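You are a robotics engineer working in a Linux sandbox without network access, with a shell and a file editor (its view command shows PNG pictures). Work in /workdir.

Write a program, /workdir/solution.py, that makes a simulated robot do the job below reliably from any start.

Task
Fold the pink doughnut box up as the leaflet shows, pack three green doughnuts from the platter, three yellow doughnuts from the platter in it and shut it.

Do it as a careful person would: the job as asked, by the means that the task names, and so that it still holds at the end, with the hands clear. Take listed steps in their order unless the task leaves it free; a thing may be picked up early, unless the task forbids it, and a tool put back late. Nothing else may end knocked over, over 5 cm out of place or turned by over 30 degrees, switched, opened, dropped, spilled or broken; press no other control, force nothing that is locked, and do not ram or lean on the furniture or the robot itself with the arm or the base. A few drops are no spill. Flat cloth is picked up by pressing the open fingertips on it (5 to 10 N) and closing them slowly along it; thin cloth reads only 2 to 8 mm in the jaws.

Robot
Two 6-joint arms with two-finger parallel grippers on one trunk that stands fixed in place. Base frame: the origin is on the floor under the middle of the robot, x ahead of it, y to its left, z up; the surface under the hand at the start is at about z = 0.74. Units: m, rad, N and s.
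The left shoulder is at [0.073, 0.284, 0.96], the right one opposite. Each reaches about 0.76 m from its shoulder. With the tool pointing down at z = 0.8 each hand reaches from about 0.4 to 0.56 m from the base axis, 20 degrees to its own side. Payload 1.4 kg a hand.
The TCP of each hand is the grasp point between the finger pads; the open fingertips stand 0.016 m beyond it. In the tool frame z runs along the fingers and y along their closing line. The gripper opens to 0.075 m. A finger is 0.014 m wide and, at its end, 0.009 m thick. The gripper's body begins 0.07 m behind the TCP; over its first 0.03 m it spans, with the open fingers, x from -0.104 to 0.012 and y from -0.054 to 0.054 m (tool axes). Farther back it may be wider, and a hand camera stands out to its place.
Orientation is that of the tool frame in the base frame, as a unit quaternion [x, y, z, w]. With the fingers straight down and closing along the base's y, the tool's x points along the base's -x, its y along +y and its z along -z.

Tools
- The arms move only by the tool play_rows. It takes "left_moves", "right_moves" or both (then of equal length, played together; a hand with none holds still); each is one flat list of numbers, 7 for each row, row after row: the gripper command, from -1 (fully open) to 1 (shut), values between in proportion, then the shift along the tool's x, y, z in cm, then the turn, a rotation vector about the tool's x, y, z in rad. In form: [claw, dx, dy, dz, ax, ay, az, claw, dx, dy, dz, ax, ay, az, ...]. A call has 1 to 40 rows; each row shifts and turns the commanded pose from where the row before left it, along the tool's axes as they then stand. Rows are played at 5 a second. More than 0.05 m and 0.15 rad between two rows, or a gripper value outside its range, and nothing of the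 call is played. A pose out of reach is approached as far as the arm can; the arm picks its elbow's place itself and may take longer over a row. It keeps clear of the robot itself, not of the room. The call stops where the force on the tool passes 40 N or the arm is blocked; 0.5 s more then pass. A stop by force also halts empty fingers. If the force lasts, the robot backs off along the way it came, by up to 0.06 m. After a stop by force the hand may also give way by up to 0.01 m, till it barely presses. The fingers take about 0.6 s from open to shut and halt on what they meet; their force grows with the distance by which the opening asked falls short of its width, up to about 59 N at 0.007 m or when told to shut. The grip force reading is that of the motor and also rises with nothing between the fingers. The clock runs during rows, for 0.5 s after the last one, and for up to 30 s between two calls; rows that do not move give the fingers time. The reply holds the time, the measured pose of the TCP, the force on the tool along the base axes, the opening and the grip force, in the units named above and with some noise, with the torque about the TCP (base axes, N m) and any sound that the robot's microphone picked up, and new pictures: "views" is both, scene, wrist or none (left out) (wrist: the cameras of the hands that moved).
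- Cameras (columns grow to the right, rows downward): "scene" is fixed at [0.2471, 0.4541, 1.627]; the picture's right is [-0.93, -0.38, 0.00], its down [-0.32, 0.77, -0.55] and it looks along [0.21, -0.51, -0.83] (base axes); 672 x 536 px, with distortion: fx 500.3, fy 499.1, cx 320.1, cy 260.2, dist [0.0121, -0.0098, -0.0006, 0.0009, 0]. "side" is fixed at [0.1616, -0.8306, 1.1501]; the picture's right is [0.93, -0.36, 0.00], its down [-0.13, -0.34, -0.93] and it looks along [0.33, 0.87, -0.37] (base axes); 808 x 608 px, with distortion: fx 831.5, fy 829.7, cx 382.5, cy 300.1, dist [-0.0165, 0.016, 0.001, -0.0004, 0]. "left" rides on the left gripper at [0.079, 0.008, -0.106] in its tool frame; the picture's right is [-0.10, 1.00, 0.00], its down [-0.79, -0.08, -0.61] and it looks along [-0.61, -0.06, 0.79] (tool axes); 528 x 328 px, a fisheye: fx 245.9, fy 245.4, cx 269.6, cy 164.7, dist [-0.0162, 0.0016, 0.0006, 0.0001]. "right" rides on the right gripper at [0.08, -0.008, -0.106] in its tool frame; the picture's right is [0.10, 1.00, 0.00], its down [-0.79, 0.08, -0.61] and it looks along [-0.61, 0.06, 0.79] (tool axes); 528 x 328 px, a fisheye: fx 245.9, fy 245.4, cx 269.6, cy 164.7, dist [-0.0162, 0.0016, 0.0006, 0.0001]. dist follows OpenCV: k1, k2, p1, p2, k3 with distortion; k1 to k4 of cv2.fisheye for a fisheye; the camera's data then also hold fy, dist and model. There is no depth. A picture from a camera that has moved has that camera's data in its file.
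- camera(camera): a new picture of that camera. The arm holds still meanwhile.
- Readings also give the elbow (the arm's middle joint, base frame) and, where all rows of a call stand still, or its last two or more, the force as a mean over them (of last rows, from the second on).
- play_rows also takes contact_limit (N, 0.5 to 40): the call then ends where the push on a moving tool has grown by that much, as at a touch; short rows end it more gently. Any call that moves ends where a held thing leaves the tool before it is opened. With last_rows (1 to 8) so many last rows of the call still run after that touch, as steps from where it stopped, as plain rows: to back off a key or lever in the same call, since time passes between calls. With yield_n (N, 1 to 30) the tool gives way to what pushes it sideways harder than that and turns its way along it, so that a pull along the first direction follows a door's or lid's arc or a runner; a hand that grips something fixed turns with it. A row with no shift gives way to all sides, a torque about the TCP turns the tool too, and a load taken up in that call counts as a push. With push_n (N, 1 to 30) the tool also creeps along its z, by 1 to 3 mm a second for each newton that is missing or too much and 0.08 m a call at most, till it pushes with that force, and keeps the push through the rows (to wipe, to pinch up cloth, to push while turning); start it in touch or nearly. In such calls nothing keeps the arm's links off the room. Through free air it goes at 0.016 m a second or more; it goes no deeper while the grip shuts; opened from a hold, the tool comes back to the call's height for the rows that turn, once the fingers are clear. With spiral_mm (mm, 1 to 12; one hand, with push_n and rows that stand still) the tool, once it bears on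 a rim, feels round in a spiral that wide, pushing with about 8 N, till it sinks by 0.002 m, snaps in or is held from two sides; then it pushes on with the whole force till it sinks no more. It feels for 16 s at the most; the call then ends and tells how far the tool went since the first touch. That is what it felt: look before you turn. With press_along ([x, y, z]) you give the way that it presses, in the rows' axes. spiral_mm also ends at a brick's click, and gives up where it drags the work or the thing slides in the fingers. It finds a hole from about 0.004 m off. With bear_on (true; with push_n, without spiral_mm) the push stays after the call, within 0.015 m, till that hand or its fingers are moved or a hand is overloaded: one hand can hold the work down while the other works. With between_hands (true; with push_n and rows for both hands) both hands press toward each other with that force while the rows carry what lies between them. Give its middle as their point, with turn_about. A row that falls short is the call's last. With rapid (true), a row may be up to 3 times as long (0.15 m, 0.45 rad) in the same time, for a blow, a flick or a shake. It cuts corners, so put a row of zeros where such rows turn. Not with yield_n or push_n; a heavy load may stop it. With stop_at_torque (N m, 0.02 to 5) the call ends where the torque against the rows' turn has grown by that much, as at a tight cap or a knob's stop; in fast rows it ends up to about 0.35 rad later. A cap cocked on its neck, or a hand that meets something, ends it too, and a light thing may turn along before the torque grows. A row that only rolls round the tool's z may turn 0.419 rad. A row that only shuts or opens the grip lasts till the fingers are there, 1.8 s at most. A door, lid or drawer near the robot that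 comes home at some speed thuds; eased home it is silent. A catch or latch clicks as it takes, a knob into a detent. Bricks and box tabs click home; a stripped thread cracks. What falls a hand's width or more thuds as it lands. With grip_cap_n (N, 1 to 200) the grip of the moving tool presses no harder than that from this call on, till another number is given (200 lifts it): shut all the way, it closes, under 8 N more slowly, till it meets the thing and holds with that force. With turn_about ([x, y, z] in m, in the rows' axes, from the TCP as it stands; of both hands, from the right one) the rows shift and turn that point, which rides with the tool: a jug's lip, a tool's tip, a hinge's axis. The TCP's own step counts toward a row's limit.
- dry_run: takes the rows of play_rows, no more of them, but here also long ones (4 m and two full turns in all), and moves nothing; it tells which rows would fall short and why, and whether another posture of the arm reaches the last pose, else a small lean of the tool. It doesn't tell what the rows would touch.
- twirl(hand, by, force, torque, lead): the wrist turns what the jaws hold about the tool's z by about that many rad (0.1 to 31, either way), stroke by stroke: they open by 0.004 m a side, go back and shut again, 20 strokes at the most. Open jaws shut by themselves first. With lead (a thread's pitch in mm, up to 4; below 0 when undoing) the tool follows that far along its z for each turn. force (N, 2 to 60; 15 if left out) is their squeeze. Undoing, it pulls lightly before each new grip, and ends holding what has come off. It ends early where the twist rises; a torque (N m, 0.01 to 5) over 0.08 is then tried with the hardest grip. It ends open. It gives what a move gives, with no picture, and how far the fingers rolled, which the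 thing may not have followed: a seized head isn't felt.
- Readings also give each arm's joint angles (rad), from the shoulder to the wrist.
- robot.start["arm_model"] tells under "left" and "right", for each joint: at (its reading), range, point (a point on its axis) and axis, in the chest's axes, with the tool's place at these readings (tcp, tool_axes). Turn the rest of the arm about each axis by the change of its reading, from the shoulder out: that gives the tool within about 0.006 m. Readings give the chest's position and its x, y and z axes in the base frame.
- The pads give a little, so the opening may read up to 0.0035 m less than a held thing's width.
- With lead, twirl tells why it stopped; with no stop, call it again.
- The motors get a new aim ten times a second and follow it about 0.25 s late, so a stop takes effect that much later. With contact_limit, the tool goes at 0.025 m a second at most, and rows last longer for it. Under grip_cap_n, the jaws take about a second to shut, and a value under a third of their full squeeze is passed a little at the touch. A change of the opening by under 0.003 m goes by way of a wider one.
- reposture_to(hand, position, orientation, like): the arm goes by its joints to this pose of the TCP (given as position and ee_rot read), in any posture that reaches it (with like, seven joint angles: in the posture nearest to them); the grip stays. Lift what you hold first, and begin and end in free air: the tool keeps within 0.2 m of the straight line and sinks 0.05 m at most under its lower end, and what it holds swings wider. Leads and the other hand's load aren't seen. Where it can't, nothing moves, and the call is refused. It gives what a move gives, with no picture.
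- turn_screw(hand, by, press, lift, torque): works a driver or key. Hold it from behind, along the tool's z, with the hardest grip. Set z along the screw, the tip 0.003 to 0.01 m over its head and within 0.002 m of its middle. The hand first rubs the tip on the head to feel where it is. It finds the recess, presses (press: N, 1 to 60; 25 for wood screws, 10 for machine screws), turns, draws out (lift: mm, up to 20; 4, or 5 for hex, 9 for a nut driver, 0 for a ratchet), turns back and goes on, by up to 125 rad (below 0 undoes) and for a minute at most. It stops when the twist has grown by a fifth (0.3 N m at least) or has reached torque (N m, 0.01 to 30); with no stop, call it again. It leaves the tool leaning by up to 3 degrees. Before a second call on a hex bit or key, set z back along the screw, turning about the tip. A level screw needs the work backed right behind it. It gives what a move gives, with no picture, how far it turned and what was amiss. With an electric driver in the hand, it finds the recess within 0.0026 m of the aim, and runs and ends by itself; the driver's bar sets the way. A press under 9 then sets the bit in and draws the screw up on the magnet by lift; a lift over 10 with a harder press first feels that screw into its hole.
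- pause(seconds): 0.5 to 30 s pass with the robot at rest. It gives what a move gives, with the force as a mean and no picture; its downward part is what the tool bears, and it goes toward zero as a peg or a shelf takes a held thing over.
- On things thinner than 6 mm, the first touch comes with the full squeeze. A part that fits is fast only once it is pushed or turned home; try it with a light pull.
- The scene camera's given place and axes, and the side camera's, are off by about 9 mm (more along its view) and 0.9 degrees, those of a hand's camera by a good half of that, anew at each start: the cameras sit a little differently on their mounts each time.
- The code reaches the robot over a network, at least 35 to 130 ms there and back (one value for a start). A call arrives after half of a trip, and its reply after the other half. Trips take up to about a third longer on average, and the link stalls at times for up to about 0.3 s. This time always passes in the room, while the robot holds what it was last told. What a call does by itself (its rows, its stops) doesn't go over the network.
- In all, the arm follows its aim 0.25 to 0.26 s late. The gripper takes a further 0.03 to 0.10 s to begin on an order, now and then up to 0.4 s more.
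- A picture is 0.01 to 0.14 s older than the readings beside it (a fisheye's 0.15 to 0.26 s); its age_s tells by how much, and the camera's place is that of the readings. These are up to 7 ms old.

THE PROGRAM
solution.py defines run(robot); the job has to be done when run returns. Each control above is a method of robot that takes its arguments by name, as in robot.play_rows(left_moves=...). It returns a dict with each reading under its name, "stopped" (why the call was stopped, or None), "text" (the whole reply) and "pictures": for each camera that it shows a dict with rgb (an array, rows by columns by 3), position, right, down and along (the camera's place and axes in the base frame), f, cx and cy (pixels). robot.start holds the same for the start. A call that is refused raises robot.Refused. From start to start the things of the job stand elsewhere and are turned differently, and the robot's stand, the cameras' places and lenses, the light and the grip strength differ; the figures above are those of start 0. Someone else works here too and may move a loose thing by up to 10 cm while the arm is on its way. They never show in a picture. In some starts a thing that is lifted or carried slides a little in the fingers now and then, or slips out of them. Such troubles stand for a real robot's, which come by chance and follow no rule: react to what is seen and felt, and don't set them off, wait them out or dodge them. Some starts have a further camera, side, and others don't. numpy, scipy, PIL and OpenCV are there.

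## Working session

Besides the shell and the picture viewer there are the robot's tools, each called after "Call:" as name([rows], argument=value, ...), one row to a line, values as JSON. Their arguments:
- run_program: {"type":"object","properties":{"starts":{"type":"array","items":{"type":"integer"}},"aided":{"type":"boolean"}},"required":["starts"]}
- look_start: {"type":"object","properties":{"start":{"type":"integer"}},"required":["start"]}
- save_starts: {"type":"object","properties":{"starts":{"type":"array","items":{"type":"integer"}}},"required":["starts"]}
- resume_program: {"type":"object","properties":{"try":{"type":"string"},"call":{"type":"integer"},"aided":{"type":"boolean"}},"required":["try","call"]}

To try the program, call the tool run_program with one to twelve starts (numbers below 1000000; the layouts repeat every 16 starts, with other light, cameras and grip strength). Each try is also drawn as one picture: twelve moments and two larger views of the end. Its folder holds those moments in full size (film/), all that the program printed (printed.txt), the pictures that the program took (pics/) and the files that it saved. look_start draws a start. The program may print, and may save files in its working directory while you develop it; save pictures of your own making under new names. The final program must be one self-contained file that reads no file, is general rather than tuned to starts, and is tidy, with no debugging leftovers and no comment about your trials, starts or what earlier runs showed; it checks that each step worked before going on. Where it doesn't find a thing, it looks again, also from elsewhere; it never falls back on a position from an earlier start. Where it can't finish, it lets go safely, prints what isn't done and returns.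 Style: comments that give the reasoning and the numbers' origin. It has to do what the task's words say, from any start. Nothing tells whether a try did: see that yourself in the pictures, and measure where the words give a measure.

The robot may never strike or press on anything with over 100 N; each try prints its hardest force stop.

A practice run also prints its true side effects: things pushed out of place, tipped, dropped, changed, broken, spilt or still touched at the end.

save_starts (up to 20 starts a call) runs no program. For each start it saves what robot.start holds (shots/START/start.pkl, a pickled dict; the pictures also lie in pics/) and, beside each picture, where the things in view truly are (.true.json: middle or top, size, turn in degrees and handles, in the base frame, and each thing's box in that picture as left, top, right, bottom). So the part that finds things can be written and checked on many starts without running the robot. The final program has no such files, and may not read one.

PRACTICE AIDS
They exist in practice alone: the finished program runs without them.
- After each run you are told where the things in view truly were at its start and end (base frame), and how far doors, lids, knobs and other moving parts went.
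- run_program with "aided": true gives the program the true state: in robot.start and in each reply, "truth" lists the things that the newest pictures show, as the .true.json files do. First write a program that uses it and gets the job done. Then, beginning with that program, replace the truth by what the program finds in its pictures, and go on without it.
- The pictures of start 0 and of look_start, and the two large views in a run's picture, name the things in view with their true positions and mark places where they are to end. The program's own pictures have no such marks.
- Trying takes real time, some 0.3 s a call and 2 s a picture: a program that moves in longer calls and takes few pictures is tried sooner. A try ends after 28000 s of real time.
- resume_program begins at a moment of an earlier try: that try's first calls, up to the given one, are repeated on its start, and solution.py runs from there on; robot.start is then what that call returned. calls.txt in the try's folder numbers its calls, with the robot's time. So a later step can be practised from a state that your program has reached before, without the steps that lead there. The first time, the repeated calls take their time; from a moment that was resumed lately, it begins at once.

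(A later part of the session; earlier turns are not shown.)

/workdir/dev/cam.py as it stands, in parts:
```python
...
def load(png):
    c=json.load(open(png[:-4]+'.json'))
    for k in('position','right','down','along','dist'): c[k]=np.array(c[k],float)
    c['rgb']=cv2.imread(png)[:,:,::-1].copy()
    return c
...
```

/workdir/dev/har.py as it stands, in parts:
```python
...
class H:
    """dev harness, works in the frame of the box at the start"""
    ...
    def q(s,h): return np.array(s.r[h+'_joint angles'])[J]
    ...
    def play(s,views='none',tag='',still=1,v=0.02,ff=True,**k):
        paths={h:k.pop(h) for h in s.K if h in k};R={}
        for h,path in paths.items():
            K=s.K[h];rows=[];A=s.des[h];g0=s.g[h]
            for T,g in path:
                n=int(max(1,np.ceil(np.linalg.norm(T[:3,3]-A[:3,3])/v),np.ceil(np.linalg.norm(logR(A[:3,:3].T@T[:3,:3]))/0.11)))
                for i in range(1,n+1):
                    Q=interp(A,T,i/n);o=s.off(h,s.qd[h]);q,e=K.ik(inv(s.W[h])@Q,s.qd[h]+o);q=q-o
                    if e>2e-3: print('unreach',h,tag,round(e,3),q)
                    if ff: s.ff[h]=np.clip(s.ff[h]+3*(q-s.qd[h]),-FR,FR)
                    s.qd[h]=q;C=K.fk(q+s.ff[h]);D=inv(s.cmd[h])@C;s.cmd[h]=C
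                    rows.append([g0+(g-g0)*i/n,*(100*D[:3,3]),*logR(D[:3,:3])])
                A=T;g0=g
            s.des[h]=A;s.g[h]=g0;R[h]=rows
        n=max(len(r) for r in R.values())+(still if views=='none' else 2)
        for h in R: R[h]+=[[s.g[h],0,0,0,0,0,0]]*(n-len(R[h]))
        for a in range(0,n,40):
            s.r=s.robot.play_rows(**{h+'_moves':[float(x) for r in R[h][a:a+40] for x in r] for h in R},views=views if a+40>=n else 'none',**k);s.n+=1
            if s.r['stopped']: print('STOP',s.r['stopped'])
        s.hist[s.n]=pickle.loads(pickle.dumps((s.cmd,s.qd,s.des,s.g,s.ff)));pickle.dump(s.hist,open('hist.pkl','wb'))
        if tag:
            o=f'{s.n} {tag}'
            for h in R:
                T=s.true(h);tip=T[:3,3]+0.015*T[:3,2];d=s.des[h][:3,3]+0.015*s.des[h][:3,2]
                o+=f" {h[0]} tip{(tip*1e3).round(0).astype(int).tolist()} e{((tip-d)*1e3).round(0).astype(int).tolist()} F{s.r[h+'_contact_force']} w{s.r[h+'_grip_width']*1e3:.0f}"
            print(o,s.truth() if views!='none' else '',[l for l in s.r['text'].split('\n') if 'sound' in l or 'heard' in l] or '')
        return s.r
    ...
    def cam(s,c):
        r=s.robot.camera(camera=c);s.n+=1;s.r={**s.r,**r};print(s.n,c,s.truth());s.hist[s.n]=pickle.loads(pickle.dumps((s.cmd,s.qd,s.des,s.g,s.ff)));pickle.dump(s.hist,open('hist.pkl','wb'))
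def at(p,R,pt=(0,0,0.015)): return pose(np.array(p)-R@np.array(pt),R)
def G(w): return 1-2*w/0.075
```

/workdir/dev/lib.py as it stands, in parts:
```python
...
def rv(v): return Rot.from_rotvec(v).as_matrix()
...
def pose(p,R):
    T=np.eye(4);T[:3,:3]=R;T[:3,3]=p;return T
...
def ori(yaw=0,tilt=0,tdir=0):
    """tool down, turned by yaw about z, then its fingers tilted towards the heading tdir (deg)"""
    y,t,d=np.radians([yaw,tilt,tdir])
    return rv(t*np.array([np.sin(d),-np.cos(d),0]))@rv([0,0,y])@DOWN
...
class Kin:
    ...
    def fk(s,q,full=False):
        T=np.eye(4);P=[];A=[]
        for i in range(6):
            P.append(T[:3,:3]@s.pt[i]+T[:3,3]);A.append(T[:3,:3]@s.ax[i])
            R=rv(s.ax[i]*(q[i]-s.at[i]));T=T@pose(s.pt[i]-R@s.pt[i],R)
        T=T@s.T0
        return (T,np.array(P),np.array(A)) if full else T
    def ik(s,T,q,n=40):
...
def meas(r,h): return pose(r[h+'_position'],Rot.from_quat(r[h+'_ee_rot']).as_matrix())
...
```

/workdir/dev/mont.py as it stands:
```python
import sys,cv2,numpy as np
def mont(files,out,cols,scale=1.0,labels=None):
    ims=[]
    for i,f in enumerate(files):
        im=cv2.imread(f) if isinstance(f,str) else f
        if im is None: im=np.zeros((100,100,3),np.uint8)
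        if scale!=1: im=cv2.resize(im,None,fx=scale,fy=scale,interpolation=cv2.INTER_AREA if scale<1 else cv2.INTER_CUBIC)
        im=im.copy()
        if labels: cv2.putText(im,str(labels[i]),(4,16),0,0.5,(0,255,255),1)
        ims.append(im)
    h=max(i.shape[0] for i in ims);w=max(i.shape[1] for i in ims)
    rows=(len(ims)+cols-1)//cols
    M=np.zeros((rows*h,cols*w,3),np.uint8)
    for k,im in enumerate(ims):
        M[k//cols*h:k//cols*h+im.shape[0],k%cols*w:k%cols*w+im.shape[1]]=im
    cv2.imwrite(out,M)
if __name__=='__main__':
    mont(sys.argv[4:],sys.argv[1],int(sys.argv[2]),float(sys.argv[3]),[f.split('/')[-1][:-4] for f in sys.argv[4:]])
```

Call:
run_program(starts=[3], aided=true)

```text
start 3: the program ran to its end; ended at 24 s after 17 calls; force stops 0; side effects: box is still touched; picture: runs/006_start3/film.png
truly, at the start (base frame, m): pink doughnut box middle [0.355, 0.124, 0.741], turned -8.0 degrees; green doughnut middle [0.46, -0.286, 0.755], turned -77.0 degrees; pink doughnut box inside top [0.356, 0.126, 0.743], turned -8.0 degrees; green doughnut middle [0.464, -0.13, 0.755], turned -1.0 degrees; green doughnut middle [0.384, -0.206, 0.755], turned -148.0 degrees; yellow doughnut middle [0.462, -0.208, 0.755], turned 141.0 degrees; yellow doughnut middle [0.382, -0.284, 0.755], turned -6.0 degrees; yellow doughnut middle [0.386, -0.128, 0.755], turned 70.0 degrees; platter middle [0.423, -0.207, 0.746], turned 179.0 degrees; pink doughnut box left front ear middle [0.209, 0.035, 0.741], turned to -0.0 degrees (shut 90.0, open 0.0); pink doughnut box front wall middle [0.341, 0.018, 0.741], turned to -0.0 degrees (shut 90.0, open 0.0); pink doughnut box wall top middle [0.338, -0.009, 0.741], turned to -0.0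 degrees (shut 90.0, open 0.0); pink doughnut box inner wall middle [0.334, -0.036, 0.741], turned to -0.0 degrees (shut 90.0, open 0.0); pink doughnut box left side middle [0.223, 0.141, 0.741], turned to 0.0 degrees (shut 90.0, open 0.0); pink doughnut box right front ear middle [0.474, 0.0, 0.741], turned to -0.0 degrees (shut 90.0, open 0.0); pink doughnut box left back ear middle [0.237, 0.246, 0.741], turned to 0.0 degrees (shut 90.0, open 0.0)
truly, at the end (base frame, m): pink doughnut box middle [0.356, 0.124, 0.741], turned -8.0 degrees; pink doughnut box inside top [0.356, 0.126, 0.743], turned -8.0 degrees; green doughnut middle [0.464, -0.13, 0.755], turned -1.0 degrees; green doughnut middle [0.384, -0.206, 0.755], turned -148.0 degrees; yellow doughnut middle [0.462, -0.208, 0.755], turned 141.0 degrees; yellow doughnut middle [0.382, -0.284, 0.755], turned -6.0 degrees; yellow doughnut middle [0.386, -0.128, 0.755], turned 70.0 degrees; pink doughnut box front wall middle [0.342, 0.019, 0.741], turned to 0.0 degrees (shut 90.0, open 0.0); pink doughnut box wall top middle [0.338, -0.009, 0.742], turned to -0.0 degrees (shut 90.0, open 0.0); pink doughnut box inner wall middle [0.334, -0.036, 0.742], turned to -0.0 degrees (shut 90.0, open 0.0); pink doughnut box right front ear middle [0.474, 0.0, 0.742], turned to 0.0 degrees (shut 90.0, open 0.0); pink doughnut box right side middle [0.488, 0.107, 0.741], turned to 0.0 degrees (shut 90.0, open 0.0); pink doughnut box right back ear middle [0.502, 0.211, 0.742], turned to -0.0 degrees (shut 90.0, open 0.0); pink doughnut box left front ear middle [0.209, 0.035, 0.741], turned to 0.0 degrees (shut 90.0, open 0.0); pink doughnut box left side middle [0.223, 0.142, 0.742], turned to 0.0 degrees (shut 90.0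, open 0.0); pink doughnut box back wall middle [0.369, 0.229, 0.742], turned to -0.0 degrees (shut 90.0, open 0.0)
truly, parts that move: pink doughnut box left front ear turns from 90 (shut) to 0 (open) degrees: -0 at the start, -0 to -0 on the way, 0 at the end; pink doughnut box front wall turns from 90 (shut) to 0 (open) degrees: -0 at the start, -0 to -0 on the way, 0 at the end; pink doughnut box wall top turns from 90 (shut) to 0 (open) degrees: -0 at the start, -0 to -0 on the way, -0 at the end; pink doughnut box inner wall turns from 90 (shut) to 0 (open) degrees: -0 at the start, -0 to -0 on the way, -0 at the end; pink doughnut box left side turns from 90 (shut) to 0 (open) degrees: 0 at the start, 0 to 0 on the way, 0 at the end; pink doughnut box right front ear turns from 90 (shut) to 0 (open) degrees: -0 at the start, -0 to -0 on the way, 0 at the end; pink doughnut box left back ear turns from 90 (shut) to 0 (open) degrees: 0 at the start, 0 to 0 on the way, 0 at the end; pink doughnut box right back ear turns from 90 (shut) to 0 (open) degrees: 0 at the start, 0 to 0 on the way, -0 at the end
1 pre l tip[103, 119, 122] e[3, -1, 2] F[0.2, -0.1, -0.3] w75 r tip[32, -96, 122] e[2, 4, 2] F[-0.7, -0.3, -0.4] w0  
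2 press r tip[31, -63, 20] e[1, 2, 0] F[-1.8, -2.5, 0.3] w0  
   dq [ 0.004   0.0135 -0.0131  0.0016  0.009   0.0037] [0.0, 0.01, 0.02]
3 press r tip[28, -64, 4] e[-2, 1, 1] F[0.9, 1.0, 3.4] w0  
   dq [-0.      0.0123  0.0181 -0.0204  0.006   0.0027] [-0.04, 0.08, 0.01]
4 press r tip[28, -65, 3] e[-2, 0, 8] F[-0.4, -1.1, 7.7] w0  
   dq [-0.      0.0281  0.0204 -0.0383  0.006   0.0027] [-0.12, 0.09, -0.01]
5 press r tip[28, -64, 2] e[-2, 1, 17] F[-1.4, -2.5, 11.3] w0  
   dq [-0.001   0.05    0.0243 -0.063   0.004   0.0028] [-0.13, 0.15, 0.05]
6 down l tip[107, 116, 117] e[-24, 66, 87] F[-3.9, 1.3, 0.4] w75  
7 down l tip[101, 115, 89] e[-30, 65, 84] F[-0.3, -0.3, 0.0] w75  
8 down l tip[100, 116, 84] e[-30, 66, 84] F[-0.3, -0.2, 1.4] w75  
9 down l tip[100, 116, 81] e[-30, 66, 84] F[-0.7, -1.0, 0.6] w75  box[0, 0, 1] y-8 t0 
10 in l tip[92, 115, 80] e[-29, 65, 83] F[2.0, -0.3, -0.1] w75  box[0, 0, 1] y-8 t0 
   dq [ 0.137   0.2532 -0.1239 -0.1461  0.0004 -0.0285] [-0.01, -0.01, -0.02]
11 in l tip[82, 113, 81] e[-28, 63, 84] F[2.4, -1.0, -0.2] w75  box[1, 0, 1] y-8 t0 
   dq [ 0.1363  0.2535 -0.1112 -0.1584  0.0024 -0.0292] [0.0, 0.02, -0.02]
12 in l tip[82, 113, 80] e[-21, 63, 83] F[2.7, 0.0, -0.7] w75  box[1, 0, 1] y-8 t0 
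   dq [ 0.1416  0.2307 -0.0654 -0.1798  0.0024 -0.0219] [0.05, 0.03, -0.01]
13 up l tip[78, 115, 84] e[-25, 65, 76] F[0.3, 0.8, -1.4] w75  box[1, 0, 1] y-8 t0 
14 up l tip[77, 114, 87] e[-24, 64, 71] F[1.8, -0.4, 0.7] w75  box[1, 0, 1] y-8 t0 
15 up l tip[77, 114, 88] e[-16, 64, 64] F[0.7, -0.7, 0.1] w75  box[1, 0, 1] y-8 t0 
16 up l tip[77, 114, 88] e[-6, 64, 58] F[0.5, -1.0, -0.4] w75  box[1, 0, 1] y-8 t0 
17 off l tip[128, 121, 140] e[-4, 71, 60] F[0.1, 0.3, 0.0] w75  box[1, 0, 1] y-8 t0
```

```bash
cd /workdir; sed -n 5,8p runs/006_start3/calls.txt; python3 - <<'E'
s=open('dev/har.py').read()
s=s.replace("""            if s.r['stopped']: print('STOP',s.r['stopped'])""","""            if s.r['stopped']: print('STOP',s.r['stopped'])
            for l in s.r['text'].split('\\n'):
                if not l.startswith(('clock','left_','right_','chest','left joints allow','right joints allow')): print('  TXT',l)""")
open('dev/har.py','w').write(s)
E
cat > solution.py <<'E'
import sys,os; sys.path.insert(0,'/workdir/dev')
from har import *
def run(robot):
    s=H(robot,3,('006_start3',5))
    Rl=ori(-90,0,0);pt=(0,0.0375,0.015)
    s.play(left=[(at([0.168,0.05,0.03],Rl,pt),-1)],tag='down',views='both')
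    print(s.r.keys())
E
```

```text
5 9.1 s play_rows
6 9.9 s play_rows
7 11.1 s play_rows
8 12.0 s play_rows
```

Call:
resume_program(try="006_start3", call=5, aided=true)

```text
start 3: the program ran to its end; ended at 10 s after 1 calls; force stops 0; side effects: box is still touched; picture: runs/007_start3/film.png
truly, at the start (base frame, m): pink doughnut box middle [0.355, 0.124, 0.741], turned -8.0 degrees; green doughnut middle [0.46, -0.286, 0.755], turned -77.0 degrees; pink doughnut box inside top [0.356, 0.126, 0.743], turned -8.0 degrees; green doughnut middle [0.464, -0.13, 0.755], turned -1.0 degrees; green doughnut middle [0.384, -0.206, 0.755], turned -148.0 degrees; yellow doughnut middle [0.462, -0.208, 0.755], turned 141.0 degrees; yellow doughnut middle [0.382, -0.284, 0.755], turned -6.0 degrees; yellow doughnut middle [0.386, -0.128, 0.755], turned 70.0 degrees; platter middle [0.423, -0.207, 0.746], turned 179.0 degrees; pink doughnut box left front ear middle [0.209, 0.035, 0.741], turned to -0.0 degrees (shut 90.0, open 0.0); pink doughnut box front wall middle [0.341, 0.018, 0.741], turned to -0.0 degrees (shut 90.0, open 0.0); pink doughnut box wall top middle [0.338, -0.009, 0.741], turned to -0.0 degrees (shut 90.0, open 0.0); pink doughnut box inner wall middle [0.334, -0.036, 0.741], turned to -0.0 degrees (shut 90.0, open 0.0); pink doughnut box left side middle [0.223, 0.141, 0.741], turned to 0.0 degrees (shut 90.0, open 0.0); pink doughnut box right front ear middle [0.474, 0.0, 0.741], turned to -0.0 degrees (shut 90.0, open 0.0); pink doughnut box left back ear middle [0.237, 0.246, 0.741], turned to 0.0 degrees (shut 90.0, open 0.0)
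truly, at the end (base frame, m): pink doughnut box middle [0.355, 0.124, 0.741], turned -8.0 degrees; pink doughnut box inside top [0.356, 0.126, 0.743], turned -8.0 degrees; green doughnut middle [0.464, -0.13, 0.755], turned -1.0 degrees; green doughnut middle [0.384, -0.206, 0.755], turned -148.0 degrees; yellow doughnut middle [0.462, -0.208, 0.755], turned 141.0 degrees; yellow doughnut middle [0.386, -0.128, 0.755], turned 70.0 degrees; pink doughnut box front wall middle [0.341, 0.019, 0.741], turned to 0.0 degrees (shut 90.0, open 0.0); pink doughnut box wall top middle [0.338, -0.009, 0.742], turned to -0.0 degrees (shut 90.0, open 0.0); pink doughnut box inner wall middle [0.334, -0.036, 0.742], turned to -0.0 degrees (shut 90.0, open 0.0); pink doughnut box right front ear middle [0.474, 0.0, 0.742], turned to 0.0 degrees (shut 90.0, open 0.0); pink doughnut box right side middle [0.488, 0.106, 0.741], turned to 0.0 degrees (shut 90.0, open 0.0); pink doughnut box right back ear middle [0.502, 0.211, 0.742], turned to -0.0 degrees (shut 90.0, open 0.0); pink doughnut box right lid wing middle [0.505, 0.316, 0.741], turned to 0.0 degrees (shut 90.0, open 0.0); pink doughnut box left front ear middle [0.209, 0.035, 0.741], turned to 0.0 degrees (shut 90.0, open 0.0); pink doughnut box back wall middle [0.369, 0.229, 0.742], turned to -0.0 degrees (shut 90.0, open 0.0); pink doughnut box left side middle [0.223, 0.141, 0.741], turned to 0.0 degrees (shut 90.0, open 0.0)
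truly, parts that move: pink doughnut box left front ear turns from 90 (shut) to 0 (open) degrees: -0 at the start, -0 to -0 on the way, 0 at the end; pink doughnut box front wall turns from 90 (shut) to 0 (open) degrees: -0 at the start, -0 to -0 on the way, 0 at the end; pink doughnut box wall top turns from 90 (shut) to 0 (open) degrees: -0 at the start, -0 to -0 on the way, -0 at the end; pink doughnut box inner wall turns from 90 (shut) to 0 (open) degrees: -0 at the start, -0 to -0 on the way, -0 at the end; pink doughnut box left side turns from 90 (shut) to 0 (open) degrees: 0 at the start, 0 to 0 on the way, 0 at the end; pink doughnut box right front ear turns from 90 (shut) to 0 (open) degrees: -0 at the start, -0 to -0 on the way, 0 at the end; pink doughnut box left back ear turns from 90 (shut) to 0 (open) degrees: 0 at the start, 0 to 0 on the way, 0 at the end; pink doughnut box right back ear turns from 90 (shut) to 0 (open) degrees: 0 at the start, 0 to 0 on the way, -0 at the end
  TXT left hand out of reach, approached as far as the arm can: row 1 (row 1: the arm would meet the other arm; short by 0.013 m and 0.017 rad)
  TXT head pan, tilt: [-0.141, 1.136]
6 down l tip[107, 116, 117] e[-24, 66, 87] F[-3.1, 1.6, 0.8] w75  box[0, 0, 1] y-8 t0 
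dict_keys(['stopped', 'text', 'clock', 'left_position', 'left_ee_rot', 'left_contact_force', 'left_ft_torque', 'left_grip_width', 'left_grasp_force', 'left_joint angles', 'left_elbow', 'left hand out of reach, approached as far as the arm can', 'right_position', 'right_ee_rot', 'right_contact_force', 'right_ft_torque', 'right_grip_width', 'right_grasp_force', 'right_joint angles', 'right_elbow', "left joints allow a turn about the tool's z of", 'chest position', 'chest axes', 'head pan, tilt', 'truth', 'pictures'])
```

```bash
cd /workdir; ls runs/007_start3/pics; cd dev; python3 mont.py ../view/a.png 2 1.0 ../runs/007_start3/pics/*[1-9]_*.png
```

```text
007_left.json
007_left.png
007_scene.json
007_scene.png
```

View /workdir/view/a.png

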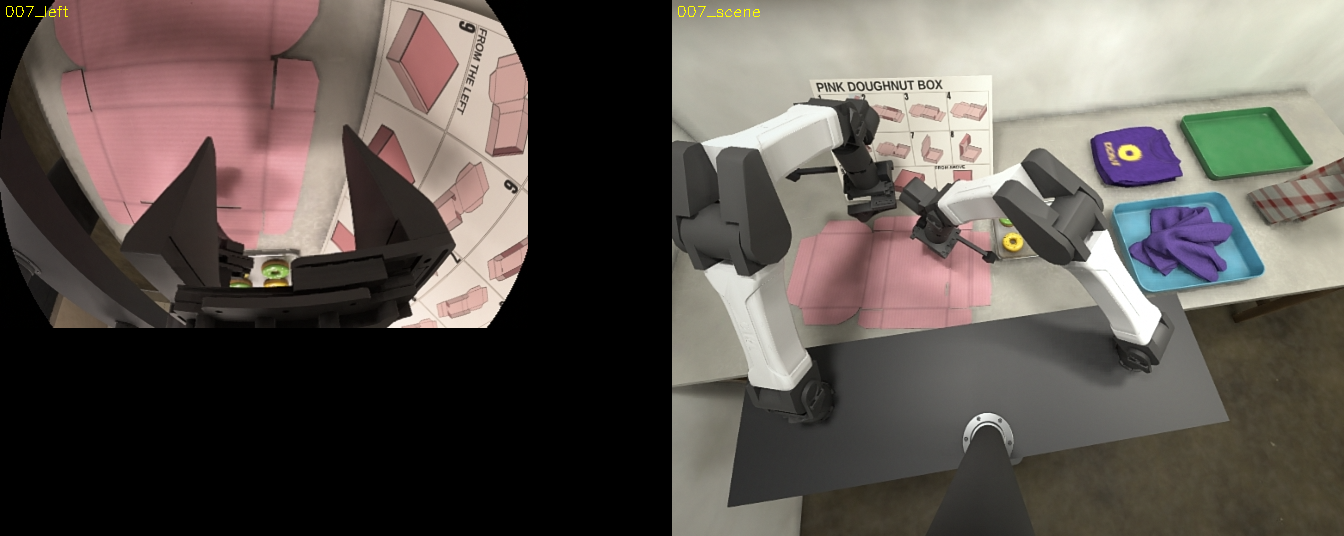

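```bash
cd /workdir; sed -i "s/'chest','left joints allow'/'chest','head','left joints allow'/" dev/har.py; cat > solution.py <<'E'
import sys,os; sys.path.insert(0,'/workdir/dev')
from har import *
def run(robot):
    s=H(robot,3)
    Rl=ori(-90,0,0)
    s.play(left=[(at([0.10,0.05,0.12],Rl),-1)],right=[(at([-0.02,-0.45,0.22],ori(0)),1)],tag='pre')
    def P(z,w,roll,x=0.098): return (at([x,0.0,z],ori(-90,roll,0),(0,-w/2,0.015)),G(w))
    s.play(left=[P(0.02,0.075,-2)],tag='down')
    s.play(left=[P(-0.004,0.075,-2)],tag='down',views='wrist',v=0.005)
    s.play(left=[P(-0.004,0.065,-2),P(-0.004,0.055,-2)],tag='close',views='wrist',v=0.001)
    for w,r in((0.054,5),(0.053,12),(0.052,20),(0.051,30),(0.05,40)):
        s.play(left=[P(-0.004,w,r)],tag=f'roll{r}',views='wrist',v=0.004)
    s.cam('scene')
    s.play(left=[P(-0.004,0.075,40)],tag=f'open',views='wrist',v=0.004)
    s.play(left=[P(0.08,0.075,40)],tag=f'off',views='both',v=0.01)
E
```

```text
(no output)
```

Call:
run_program(starts=[3], aided=true)

```text
start 3: the program ran to its end; ended at 23 s after 12 calls; force stops 0; side effects: none; picture: runs/008_start3/film.png
truly, at the start (base frame, m): pink doughnut box middle [0.355, 0.124, 0.741], turned -8.0 degrees; green doughnut middle [0.46, -0.286, 0.755], turned -77.0 degrees; pink doughnut box inside top [0.356, 0.126, 0.743], turned -8.0 degrees; green doughnut middle [0.464, -0.13, 0.755], turned -1.0 degrees; green doughnut middle [0.384, -0.206, 0.755], turned -148.0 degrees; yellow doughnut middle [0.462, -0.208, 0.755], turned 141.0 degrees; yellow doughnut middle [0.382, -0.284, 0.755], turned -6.0 degrees; yellow doughnut middle [0.386, -0.128, 0.755], turned 70.0 degrees; platter middle [0.423, -0.207, 0.746], turned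 179.0 degrees; pink doughnut box left front ear middle [0.209, 0.035, 0.741], turned to -0.0 degrees (shut 90.0, open 0.0); pink doughnut box front wall middle [0.341, 0.018, 0.741], turned to -0.0 degrees (shut 90.0, open 0.0); pink doughnut box wall top middle [0.338, -0.009, 0.741], turned to -0.0 degrees (shut 90.0, open 0.0); pink doughnut box inner wall middle [0.334, -0.036, 0.741], turned to -0.0 degrees (shut 90.0, open 0.0); pink doughnut box left side middle [0.223, 0.141, 0.741], turned to 0.0 degrees (shut 90.0, open 0.0); pink doughnut box right front ear middle [0.474, 0.0, 0.741], turned to -0.0 degrees (shut 90.0, open 0.0); pink doughnut box left back ear middle [0.237, 0.246, 0.741], turned to 0.0 degrees (shut 90.0, open 0.0)
truly, at the end (base frame, m): pink doughnut box middle [0.36, 0.122, 0.742], turned -7.0 degrees; green doughnut middle [0.46, -0.286, 0.755], turned -77.0 degrees; pink doughnut box inside top [0.36, 0.124, 0.743], turned -7.0 degrees; green doughnut middle [0.464, -0.13, 0.755], turned -1.0 degrees; green doughnut middle [0.384, -0.206, 0.755], turned -148.0 degrees; yellow doughnut middle [0.462, -0.208, 0.755], turned 141.0 degrees; yellow doughnut middle [0.382, -0.284, 0.755], turned -6.0 degrees; yellow doughnut middle [0.386, -0.128, 0.755], turned 70.0 degrees; pink doughnut box right side middle [0.492, 0.106, 0.742], turned to 0.3 degrees (shut 90.0, open 0.0); pink doughnut box right front ear middle [0.479, -0.001, 0.742], turned to 0.0 degrees (shut 90.0, open 0.0); pink doughnut box right back ear middle [0.505, 0.211, 0.742], turned to 0.0 degrees (shut 90.0, open 0.0); box leaflet middle [0.666, 0.098, 0.873], turned -96.0 degrees; pink doughnut box front wall middle [0.346, 0.017, 0.742], turned to 0.0 degrees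 (shut 90.0, open 0.0); pink doughnut box back wall middle [0.373, 0.228, 0.742], turned to -0.0 degrees (shut 90.0, open 0.0); pink doughnut box wall top middle [0.343, -0.011, 0.742], turned to -0.0 degrees (shut 90.0, open 0.0); pink doughnut box inner wall middle [0.339, -0.038, 0.742], turned to -0.0 degrees (shut 90.0, open 0.0)
truly, parts that move: pink doughnut box left front ear turns from 90 (shut) to 0 (open) degrees: -0 at the start, -0 to -0 on the way, -0 at the end; pink doughnut box front wall turns from 90 (shut) to 0 (open) degrees: -0 at the start, -0 to -0 on the way, 0 at the end; pink doughnut box wall top turns from 90 (shut) to 0 (open) degrees: -0 at the start, -0 to -0 on the way, -0 at the end; pink doughnut box inner wall turns from 90 (shut) to 0 (open) degrees: -0 at the start, -0 to -0 on the way, -0 at the end; pink doughnut box left side turns from 90 (shut) to 0 (open) degrees: 0 at the start, 0 to 0 on the way, 0 at the end; pink doughnut box right front ear turns from 90 (shut) to 0 (open) degrees: -0 at the start, -0 to -0 on the way, 0 at the end; pink doughnut box left back ear turns from 90 (shut) to 0 (open) degrees: 0 at the start, 0 to 0 on the way, 0 at the end; pink doughnut box right side turns from 90 (shut) to 0 (open) degrees: 0 at the start, 0 to 0.3 on the way, 0.3 at the end
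1 pre l tip[103, 49, 120] e[3, -1, 0] F[-0.6, 0.0, 0.0] w75 r tip[-19, -451, 221] e[1, -1, 1] F[1.9, 1.0, 0.2] w0  
2 down l tip[133, -1, 19] e[-2, -1, 1] F[-3.1, 2.3, 0.9] w75  
3 down l tip[133, -1, -1] e[-2, -1, 5] F[-0.2, -0.3, 3.2] w75  box[0, 0, 1] y-8 t0 
4 close l tip[129, -2, 0] e[4, -2, 5] F[0.3, -0.1, 0.5] w55  box[0, 0, 2] y-8 t0 
5 roll5 l tip[130, -2, 5] e[5, -2, 7] F[3.3, -2.0, 1.4] w54  box[0, 0, 1] y-7 t0 
6 roll12 l tip[129, -2, 9] e[5, -2, 8] F[1.1, -0.7, 1.7] w53  box[1, 0, 1] y-7 t0 
7 roll20 l tip[127, -2, 13] e[5, -2, 8] F[0.6, -0.7, 2.4] w52  box[2, 0, 1] y-7 t0 
8 roll30 l tip[125, -1, 20] e[5, -1, 11] F[-0.1, -1.0, 3.6] w52  box[2, 0, 1] y-7 t0 
9 roll40 l tip[122, -2, 24] e[5, -2, 12] F[0.6, -1.0, 2.2] w50  box[3, -1, 1] y-7 t0 
10 scene  box[3, -1, 1] y-7 t0
11 open l tip[135, -3, 31] e[8, -3, 11] F[-1.1, 0.4, 1.1] w74  box[5, -1, 1] y-7 t0 
12 off l tip[128, 2, 105] e[1, 2, 1] F[-0.5, 0.0, -1.6] w75  box[5, -1, 2] y-7 t0
```

```bash
cd /workdir; cat > dev/z.py <<'E'
import sys,glob,cv2,numpy as np
from mont import mont
# z.py run cam cols scale [x0 y0 x1 y1] [first:last:step]
run,cam,cols,sc=sys.argv[1],sys.argv[2],int(sys.argv[3]),float(sys.argv[4])
a=sys.argv[5:];sl=slice(None)
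if a and ':' in a[-1]: sl=slice(*[int(x) if x else None for x in a.pop().split(':')])
fs=[f for f in sorted(glob.glob(f'/workdir/runs/{run}/pics/*_{cam}.png')) if '/000_' not in f][sl]
ims=[cv2.imread(f) for f in fs]
if a: x0,y0,x1,y1=map(int,a);ims=[i[y0:y1,x0:x1] for i in ims]
mont(ims,'/workdir/view/a.png',cols,sc,[f.split('/')[-1][:3] for f in fs])
E
cd dev; python3 z.py 008_start3 left 2 2.5 170 70 400 200 0:4
```

```text
(no output)
```

View /workdir/view/a.png

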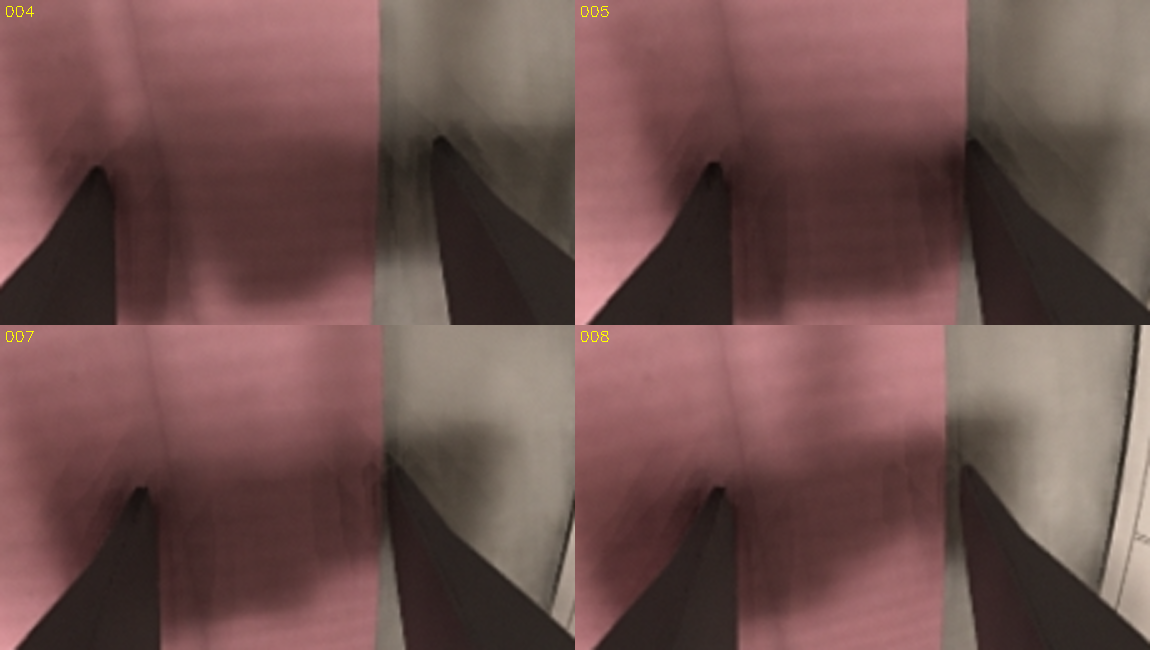

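```bash
cd /workdir; cat > solution.py <<'E'
import sys,os; sys.path.insert(0,'/workdir/dev')
from har import *
def run(robot):
    s=H(robot,3,('008_start3',1))
    def P(z,w,roll,x=0.090): return (at([x,0.0,z],ori(-90,roll,0),(0,-w/2,0.015)),G(w))
    s.play(left=[P(0.02,0.075,-2)],tag='down')
    s.play(left=[P(-0.012,0.075,-2)],tag='down',v=0.005)
    s.play(left=[P(-0.012,0.070,-2),P(-0.012,0.066,-2),P(-0.012,0.062,-2)],tag='close',views='wrist',v=0.001)
    for w,r in((0.058,4),(0.054,12),(0.050,20),(0.047,30)):
        s.play(left=[P(-0.012,w,r)],tag=f'roll{r}',views='wrist',v=0.004)
    s.cam('scene')
    s.play(left=[P(-0.004,0.075,30)],tag=f'open',views='wrist',v=0.004)
    s.play(left=[P(0.08,0.075,30)],tag=f'off',views='both',v=0.01)
E
```

```text
(no output)
```

Call:
resume_program(try="008_start3", call=1, aided=true)

```text
start 3: the program ran to its end; ended at 22 s after 10 calls; force stops 0; side effects: none; picture: runs/009_start3/film.png
truly, at the start (base frame, m): pink doughnut box middle [0.355, 0.124, 0.741], turned -8.0 degrees; green doughnut middle [0.46, -0.286, 0.755], turned -77.0 degrees; pink doughnut box inside top [0.356, 0.126, 0.743], turned -8.0 degrees; green doughnut middle [0.464, -0.13, 0.755], turned -1.0 degrees; green doughnut middle [0.384, -0.206, 0.755], turned -148.0 degrees; yellow doughnut middle [0.462, -0.208, 0.755], turned 141.0 degrees; yellow doughnut middle [0.382, -0.284, 0.755], turned -6.0 degrees; yellow doughnut middle [0.386, -0.128, 0.755], turned 70.0 degrees; platter middle [0.423, -0.207, 0.746], turned 179.0 degrees; pink doughnut box left front ear middle [0.209, 0.035, 0.741], turned to -0.0 degrees (shut 90.0, open 0.0); pink doughnut box front wall middle [0.341, 0.018, 0.741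], turned to -0.0 degrees (shut 90.0, open 0.0); pink doughnut box wall top middle [0.338, -0.009, 0.741], turned to -0.0 degrees (shut 90.0, open 0.0); pink doughnut box inner wall middle [0.334, -0.036, 0.741], turned to -0.0 degrees (shut 90.0, open 0.0); pink doughnut box left side middle [0.223, 0.141, 0.741], turned to 0.0 degrees (shut 90.0, open 0.0); pink doughnut box right front ear middle [0.474, 0.0, 0.741], turned to -0.0 degrees (shut 90.0, open 0.0); pink doughnut box left back ear middle [0.237, 0.246, 0.741], turned to 0.0 degrees (shut 90.0, open 0.0)
truly, at the end (base frame, m): pink doughnut box middle [0.36, 0.122, 0.742], turned -7.0 degrees; green doughnut middle [0.46, -0.286, 0.755], turned -77.0 degrees; pink doughnut box inside top [0.361, 0.123, 0.743], turned -7.0 degrees; green doughnut middle [0.464, -0.13, 0.755], turned -1.0 degrees; green doughnut middle [0.384, -0.206, 0.755], turned -148.0 degrees; yellow doughnut middle [0.462, -0.208, 0.755], turned 141.0 degrees; yellow doughnut middle [0.382, -0.284, 0.755], turned -6.0 degrees; yellow doughnut middle [0.386, -0.128, 0.755], turned 70.0 degrees; pink doughnut box right side middle [0.493, 0.105, 0.742], turned to 0.9 degrees (shut 90.0, open 0.0); pink doughnut box right front ear middle [0.479, -0.002, 0.742], turned to 0.0 degrees (shut 90.0, open 0.0); pink doughnut box right back ear middle [0.506, 0.21, 0.742], turned to 0.0 degrees (shut 90.0, open 0.0); pink doughnut box front wall middle [0.347, 0.016, 0.742], turned to 0.0 degrees (shut 90.0, open 0.0); pink doughnut box back wall middle [0.374, 0.227, 0.742], turned to -0.0 degrees (shut 90.0, open 0.0); box leaflet middle [0.666, 0.098, 0.873], turned -96.0 degrees; pink doughnut box wall top middle [0.343, -0.011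, 0.742], turned to -0.0 degrees (shut 90.0, open 0.0); pink doughnut box inner wall middle [0.34, -0.039, 0.742], turned to -0.0 degrees (shut 90.0, open 0.0)
truly, parts that move: pink doughnut box left front ear turns from 90 (shut) to 0 (open) degrees: -0 at the start, -0 to -0 on the way, -0 at the end; pink doughnut box front wall turns from 90 (shut) to 0 (open) degrees: -0 at the start, -0 to -0 on the way, 0 at the end; pink doughnut box wall top turns from 90 (shut) to 0 (open) degrees: -0 at the start, -0 to -0 on the way, -0 at the end; pink doughnut box inner wall turns from 90 (shut) to 0 (open) degrees: -0 at the start, -0 to -0 on the way, -0 at the end; pink doughnut box left side turns from 90 (shut) to 0 (open) degrees: 0 at the start, 0 to 0 on the way, 0 at the end; pink doughnut box right front ear turns from 90 (shut) to 0 (open) degrees: -0 at the start, -0 to -0 on the way, 0 at the end; pink doughnut box left back ear turns from 90 (shut) to 0 (open) degrees: 0 at the start, 0 to 0 on the way, 0 at the end; pink doughnut box right side turns from 90 (shut) to 0 (open) degrees: 0 at the start, 0 to 0.9 on the way, 0.9 at the end
2 down l tip[129, -3, 19] e[1, -3, 1] F[-5.0, 3.2, 1.1] w75  
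3 down l tip[125, -1, -1] e[-3, -1, 12] F[-2.5, 0.5, 6.2] w75  
4 close l tip[126, -2, 1] e[5, -2, 14] F[2.4, -2.2, 4.4] w63  box[-1, 0, 1] y-8 t0 rs=1 
5 roll4 l tip[124, -2, 4] e[5, -2, 14] F[2.8, -1.4, 4.9] w58  box[-1, 0, 1] y-8 t0 rs=1 
6 roll12 l tip[122, -2, 9] e[6, -2, 16] F[1.4, -1.9, 4.5] w54  box[0, 0, 1] y-8 t0 rs=1 
7 roll20 l tip[120, -1, 13] e[6, -1, 16] F[-0.7, -1.3, 6.4] w50  box[1, 0, 1] y-7 t0 rs=1 
8 roll30 l tip[119, 0, 17] e[9, 0, 17] F[-1.7, -0.3, 6.5] w47  box[4, 0, 1] y-7 t0 rs=1 
9 scene  box[4, 0, 1] y-7 t0 rs=1
10 open l tip[133, -3, 27] e[10, -3, 12] F[-1.2, 0.7, 1.6] w75  box[6, -2, 1] y-7 t0 rs=1 
11 off l tip[123, 2, 100] e[1, 2, 1] F[-0.5, 1.2, -1.1] w75  box[5, -1, 2] y-7 t0 rs=1
```

```bash
cd /workdir/dev; python3 z.py 009_start3 left 2 4 190 90 370 180 0:4
```

```text
(no output)
```

View /workdir/view/a.png

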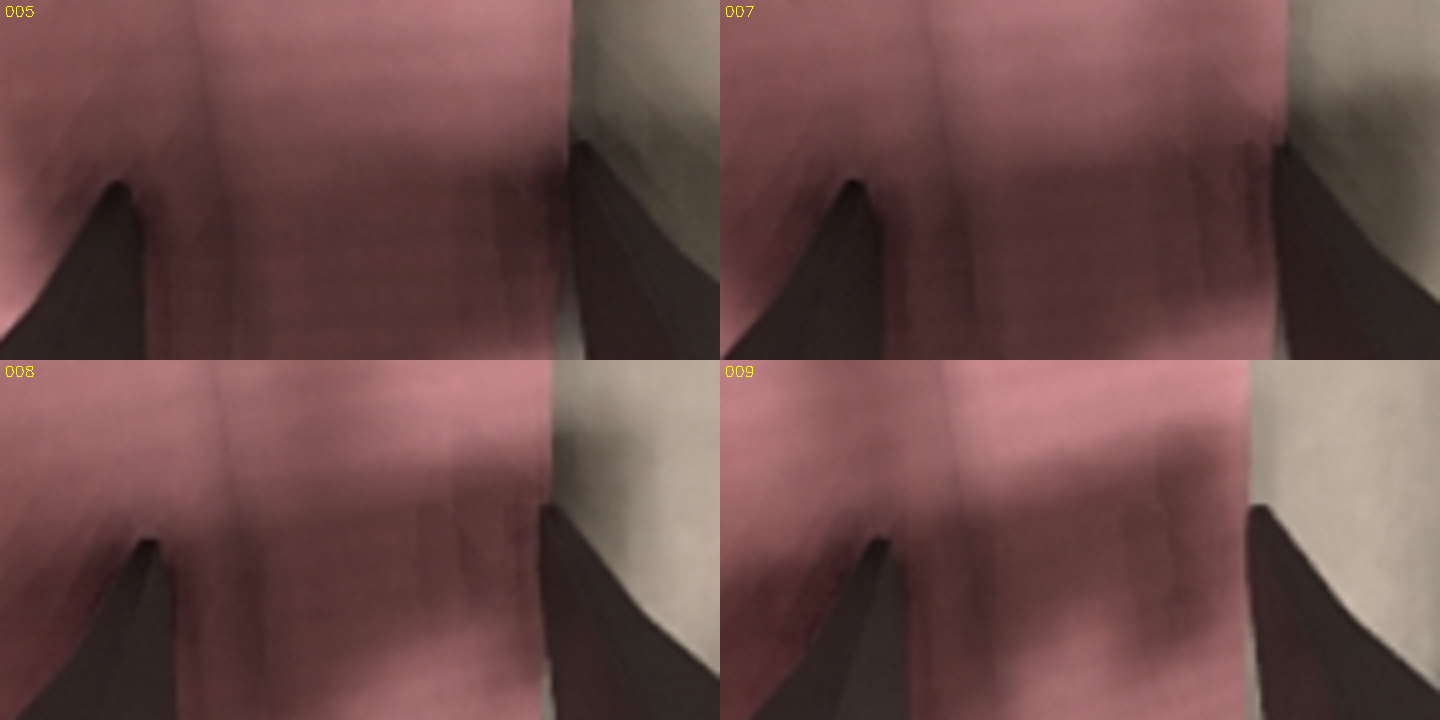

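```bash
cd /workdir; cat >> dev/har.py <<'E'
def wf(s,h):
    """force at the fingertip from the motors' lag"""
    K=s.K[h];q=s.q(h);qc=K.ik(s.cmd[h],q)[0];T,P,A=K.fk(q,True);tip=T[:3,3]+0.015*T[:3,2]
    tau=(q-qc)*[80,80,80,10,10,10];Jm=np.cross(A,tip-P);sg=np.array([.5,1.2,1.2,.08,.08,.07])
    F=np.linalg.lstsq(Jm/sg[:,None],tau/sg,rcond=None)[0]
    return (s.B[:3,:3].T@F).round(1)
E
sed -i "s/ F{s.r\[h+'_contact_force'\]}/ F{wf(s,h).tolist()}/" dev/har.py
cat > solution.py <<'E'
import sys,os; sys.path.insert(0,'/workdir/dev')
from har import *
def run(robot):
    s=H(robot,3)
    Rr=ori(60,25,70);Rl=ori(0,40,-90)
    s.play(left=[(at([0.0,0.34,0.10],Rl),1)],right=[(at([0.03,-0.05,0.10],Rr),1)],tag='pre')
    s.play(right=[(at([0.03,-0.05,-0.015],Rr),1)],left=[(at([0.0,0.34,0.01],Rl),1)],tag='press')
    s.play(left=[(at([0.0,0.335,-0.004],Rl),1)],tag='down',v=0.004)
    for y in(0.322,0.312,0.302,0.292):
        s.play(left=[(at([0.0,y,-0.004],Rl),1)],tag='in',v=0.002,views='wrist')
    s.play(left=[(at([0.0,0.29,0.02],Rl),1)],tag='up',v=0.004,views='wrist')
    s.play(left=[(at([0.0,0.35,0.02],Rl),1)],tag='back',v=0.01,views='both')
E
```

```text
(no output)
```

Call:
run_program(starts=[3], aided=true)

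```text
start 3: the program crashed; ended at 1 s after 1 calls; force stops 0; side effects: none; picture: runs/010_start3/film.png
truly, at the start (base frame, m): pink doughnut box middle [0.355, 0.124, 0.741], turned -8.0 degrees; green doughnut middle [0.46, -0.286, 0.755], turned -77.0 degrees; pink doughnut box inside top [0.356, 0.126, 0.743], turned -8.0 degrees; green doughnut middle [0.464, -0.13, 0.755], turned -1.0 degrees; green doughnut middle [0.384, -0.206, 0.755], turned -148.0 degrees; yellow doughnut middle [0.462, -0.208, 0.755], turned 141.0 degrees; yellow doughnut middle [0.382, -0.284, 0.755], turned -6.0 degrees; yellow doughnut middle [0.386, -0.128, 0.755], turned 70.0 degrees; platter middle [0.423, -0.207, 0.746], turned 179.0 degrees; pink doughnut box left front ear middle [0.209, 0.035, 0.741], turned to -0.0 degrees (shut 90.0, open 0.0); pink doughnut box front wall middle [0.341, 0.018, 0.741], turned to -0.0 degrees (shut 90.0, open 0.0); pink doughnut box wall top middle [0.338, -0.009, 0.741], turned to -0.0 degrees (shut 90.0, open 0.0); pink doughnut box inner wall middle [0.334, -0.036, 0.741], turned to -0.0 degrees (shut 90.0, open 0.0); pink doughnut box left side middle [0.223, 0.141, 0.741], turned to 0.0 degrees (shut 90.0, open 0.0); pink doughnut box right front ear middle [0.474, 0.0, 0.741], turned to -0.0 degrees (shut 90.0, open 0.0); pink doughnut box left back ear middle [0.237, 0.246, 0.741], turned to 0.0 degrees (shut 90.0, open 0.0)
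truly, at the end (base frame, m): pink doughnut box middle [0.355, 0.124, 0.741], turned -8.0 degrees; green doughnut middle [0.46, -0.286, 0.755], turned -77.0 degrees; pink doughnut box inside top [0.356, 0.126, 0.743], turned -8.0 degrees; green doughnut middle [0.464, -0.13, 0.755], turned -1.0 degrees; green doughnut middle [0.384, -0.206, 0.755], turned -148.0 degrees; yellow doughnut middle [0.462, -0.208, 0.755], turned 141.0 degrees; yellow doughnut middle [0.382, -0.284, 0.755], turned -6.0 degrees; yellow doughnut middle [0.386, -0.128, 0.755], turned 70.0 degrees; platter middle [0.423, -0.207, 0.746], turned 179.0 degrees; pink doughnut box left front ear middle [0.209, 0.035, 0.741], turned to -0.0 degrees (shut 90.0, open 0.0); pink doughnut box front wall middle [0.341, 0.018, 0.741], turned to -0.0 degrees (shut 90.0, open 0.0); pink doughnut box wall top middle [0.338, -0.009, 0.741], turned to -0.0 degrees (shut 90.0, open 0.0); pink doughnut box inner wall middle [0.334, -0.036, 0.741], turned to -0.0 degrees (shut 90.0, open 0.0); pink doughnut box left side middle [0.223, 0.141, 0.741], turned to 0.0 degrees (shut 90.0, open 0.0); pink doughnut box right front ear middle [0.474, 0.0, 0.741], turned to -0.0 degrees (shut 90.0, open 0.0); pink doughnut box left back ear middle [0.237, 0.246, 0.741], turned to 0.0 degrees (shut 90.0, open 0.0)
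truly, parts that move: pink doughnut box left front ear turns from 90 (shut) to 0 (open) degrees: -0 at the start, -0 to -0 on the way, -0 at the end; pink doughnut box front wall turns from 90 (shut) to 0 (open) degrees: -0 at the start, -0 to -0 on the way, -0 at the end; pink doughnut box wall top turns from 90 (shut) to 0 (open) degrees: -0 at the start, -0 to -0 on the way, -0 at the end; pink doughnut box inner wall turns from 90 (shut) to 0 (open) degrees: -0 at the start, -0 to -0 on the way, -0 at the end; pink doughnut box left side turns from 90 (shut) to 0 (open) degrees: 0 at the start, 0 to 0 on the way, 0 at the end; pink doughnut box right front ear turns from 90 (shut) to 0 (open) degrees: -0 at the start, -0 to -0 on the way, -0 at the end; pink doughnut box left back ear turns from 90 (shut) to 0 (open) degrees: 0 at the start, 0 to 0 on the way, 0 at the end
unreach left pre 0.007 [-0.5334  0.9574  1.041   1.57    1.0669 -0.7631]
unreach left pre 0.043 [-0.5656  1.0751  0.8455  1.5702  1.0635 -0.8123]
unreach left pre 0.111 [-0.5958  1.2983  0.3847  1.5692  1.0603 -0.8588]
Traceback (most recent call last):
  File "solution.py", line 6, in run
    s.play(left=[(at([0.0,0.34,0.10],Rl),1)],right=[(at([0.03,-0.05,0.10],Rr),1)],tag='pre')
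    ~~~~~~^^^^^^^^^^^^^^^^^^^^^^^^^^^^^^^^^^^^^^^^^^^^^^^^^^^^^^^^^^^^^^^^^^^^^^^^^^^^^^^^^^
  File "/workdir/dev/har.py", line 42, in play
    s.r=s.robot.play_rows(**{h+'_moves':[float(x) for r in R[h][a:a+40] for x in r] for h in R},views=views if a+40>=n else 'none',**k);s.n+=1
        ~~~~~~~~~~~~~~~~~^^^^^^^^^^^^^^^^^^^^^^^^^^^^^^^^^^^^^^^^^^^^^^^^^^^^^^^^^^^^^^^^^^^^^^^^^^^^^^^^^^^^^^^^^^^^^^^^^^^^^^^^^^^^^^
Refused: row 25 steps farther than a row can; nothing moved
```

```bash
cd /workdir; cat > dev/mock.py <<'E'
import sys,os,runpy
sys.path.insert(0,'/workdir/dev')
from lib import *
class Mock:
    class Refused(Exception): pass
    def __init__(s,n):
        s.start=pickle.load(open(f'/workdir/shots/{n}/start.pkl','rb'));s.r=dict(s.start,text='')
        s.K={h:Kin(s.start['arm_model'][h]) for h in('left','right')};s.T={h:meas(s.r,h) for h in s.K};s.q={h:s.K[h].at for h in s.K}
    def play_rows(s,**k):
        for h in s.K:
            for r in np.reshape(k.get(h+'_moves',[]),(-1,7)):
                if np.linalg.norm(r[1:4])>5 or np.linalg.norm(r[4:])>0.15: print('MOCK row too long')
                s.T[h]=s.T[h]@pose(r[1:4]/100,rv(r[4:]));s.q[h],e=s.K[h].ik(s.T[h],s.q[h])
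            s.r[h+'_joint angles']=np.insert(s.q[h],2,0)
        return dict(s.r)
    def camera(s,**k): return {}
os.makedirs('/tmp/mock',exist_ok=True);os.chdir('/tmp/mock')
runpy.run_path('/workdir/solution.py')['run'](Mock(int(sys.argv[1])))
E
cat > solution.py <<'E'
import sys,os; sys.path.insert(0,'/workdir/dev')
from har import *
def run(robot):
    s=H(robot,0)
    Rr=ori(50,25,50);Rl=ori(0,35,-90);X=-0.07
    s.play(left=[(at([X,0.34,0.10],Rl),1)],right=[(at([-0.07,-0.02,0.10],Rr),1)],tag='pre')
    s.play(right=[(at([-0.07,-0.02,-0.015],Rr),1)],left=[(at([X,0.34,0.01],Rl),1)],tag='press')
    s.play(left=[(at([X,0.335,-0.004],Rl),1)],tag='down',v=0.004)
    for y in(0.322,0.312,0.302,0.292):
        s.play(left=[(at([X,y,-0.004],Rl),1)],tag='in',v=0.002,views='wrist')
    s.play(left=[(at([X,0.29,0.02],Rl),1)],tag='up',v=0.004,views='wrist')
    s.play(left=[(at([X,0.35,0.02],Rl),1)],tag='back',v=0.01,views='both')
E
python3 dev/mock.py 0 | grep -E 'unreach|MOCK'
```

```text
(no output)
```

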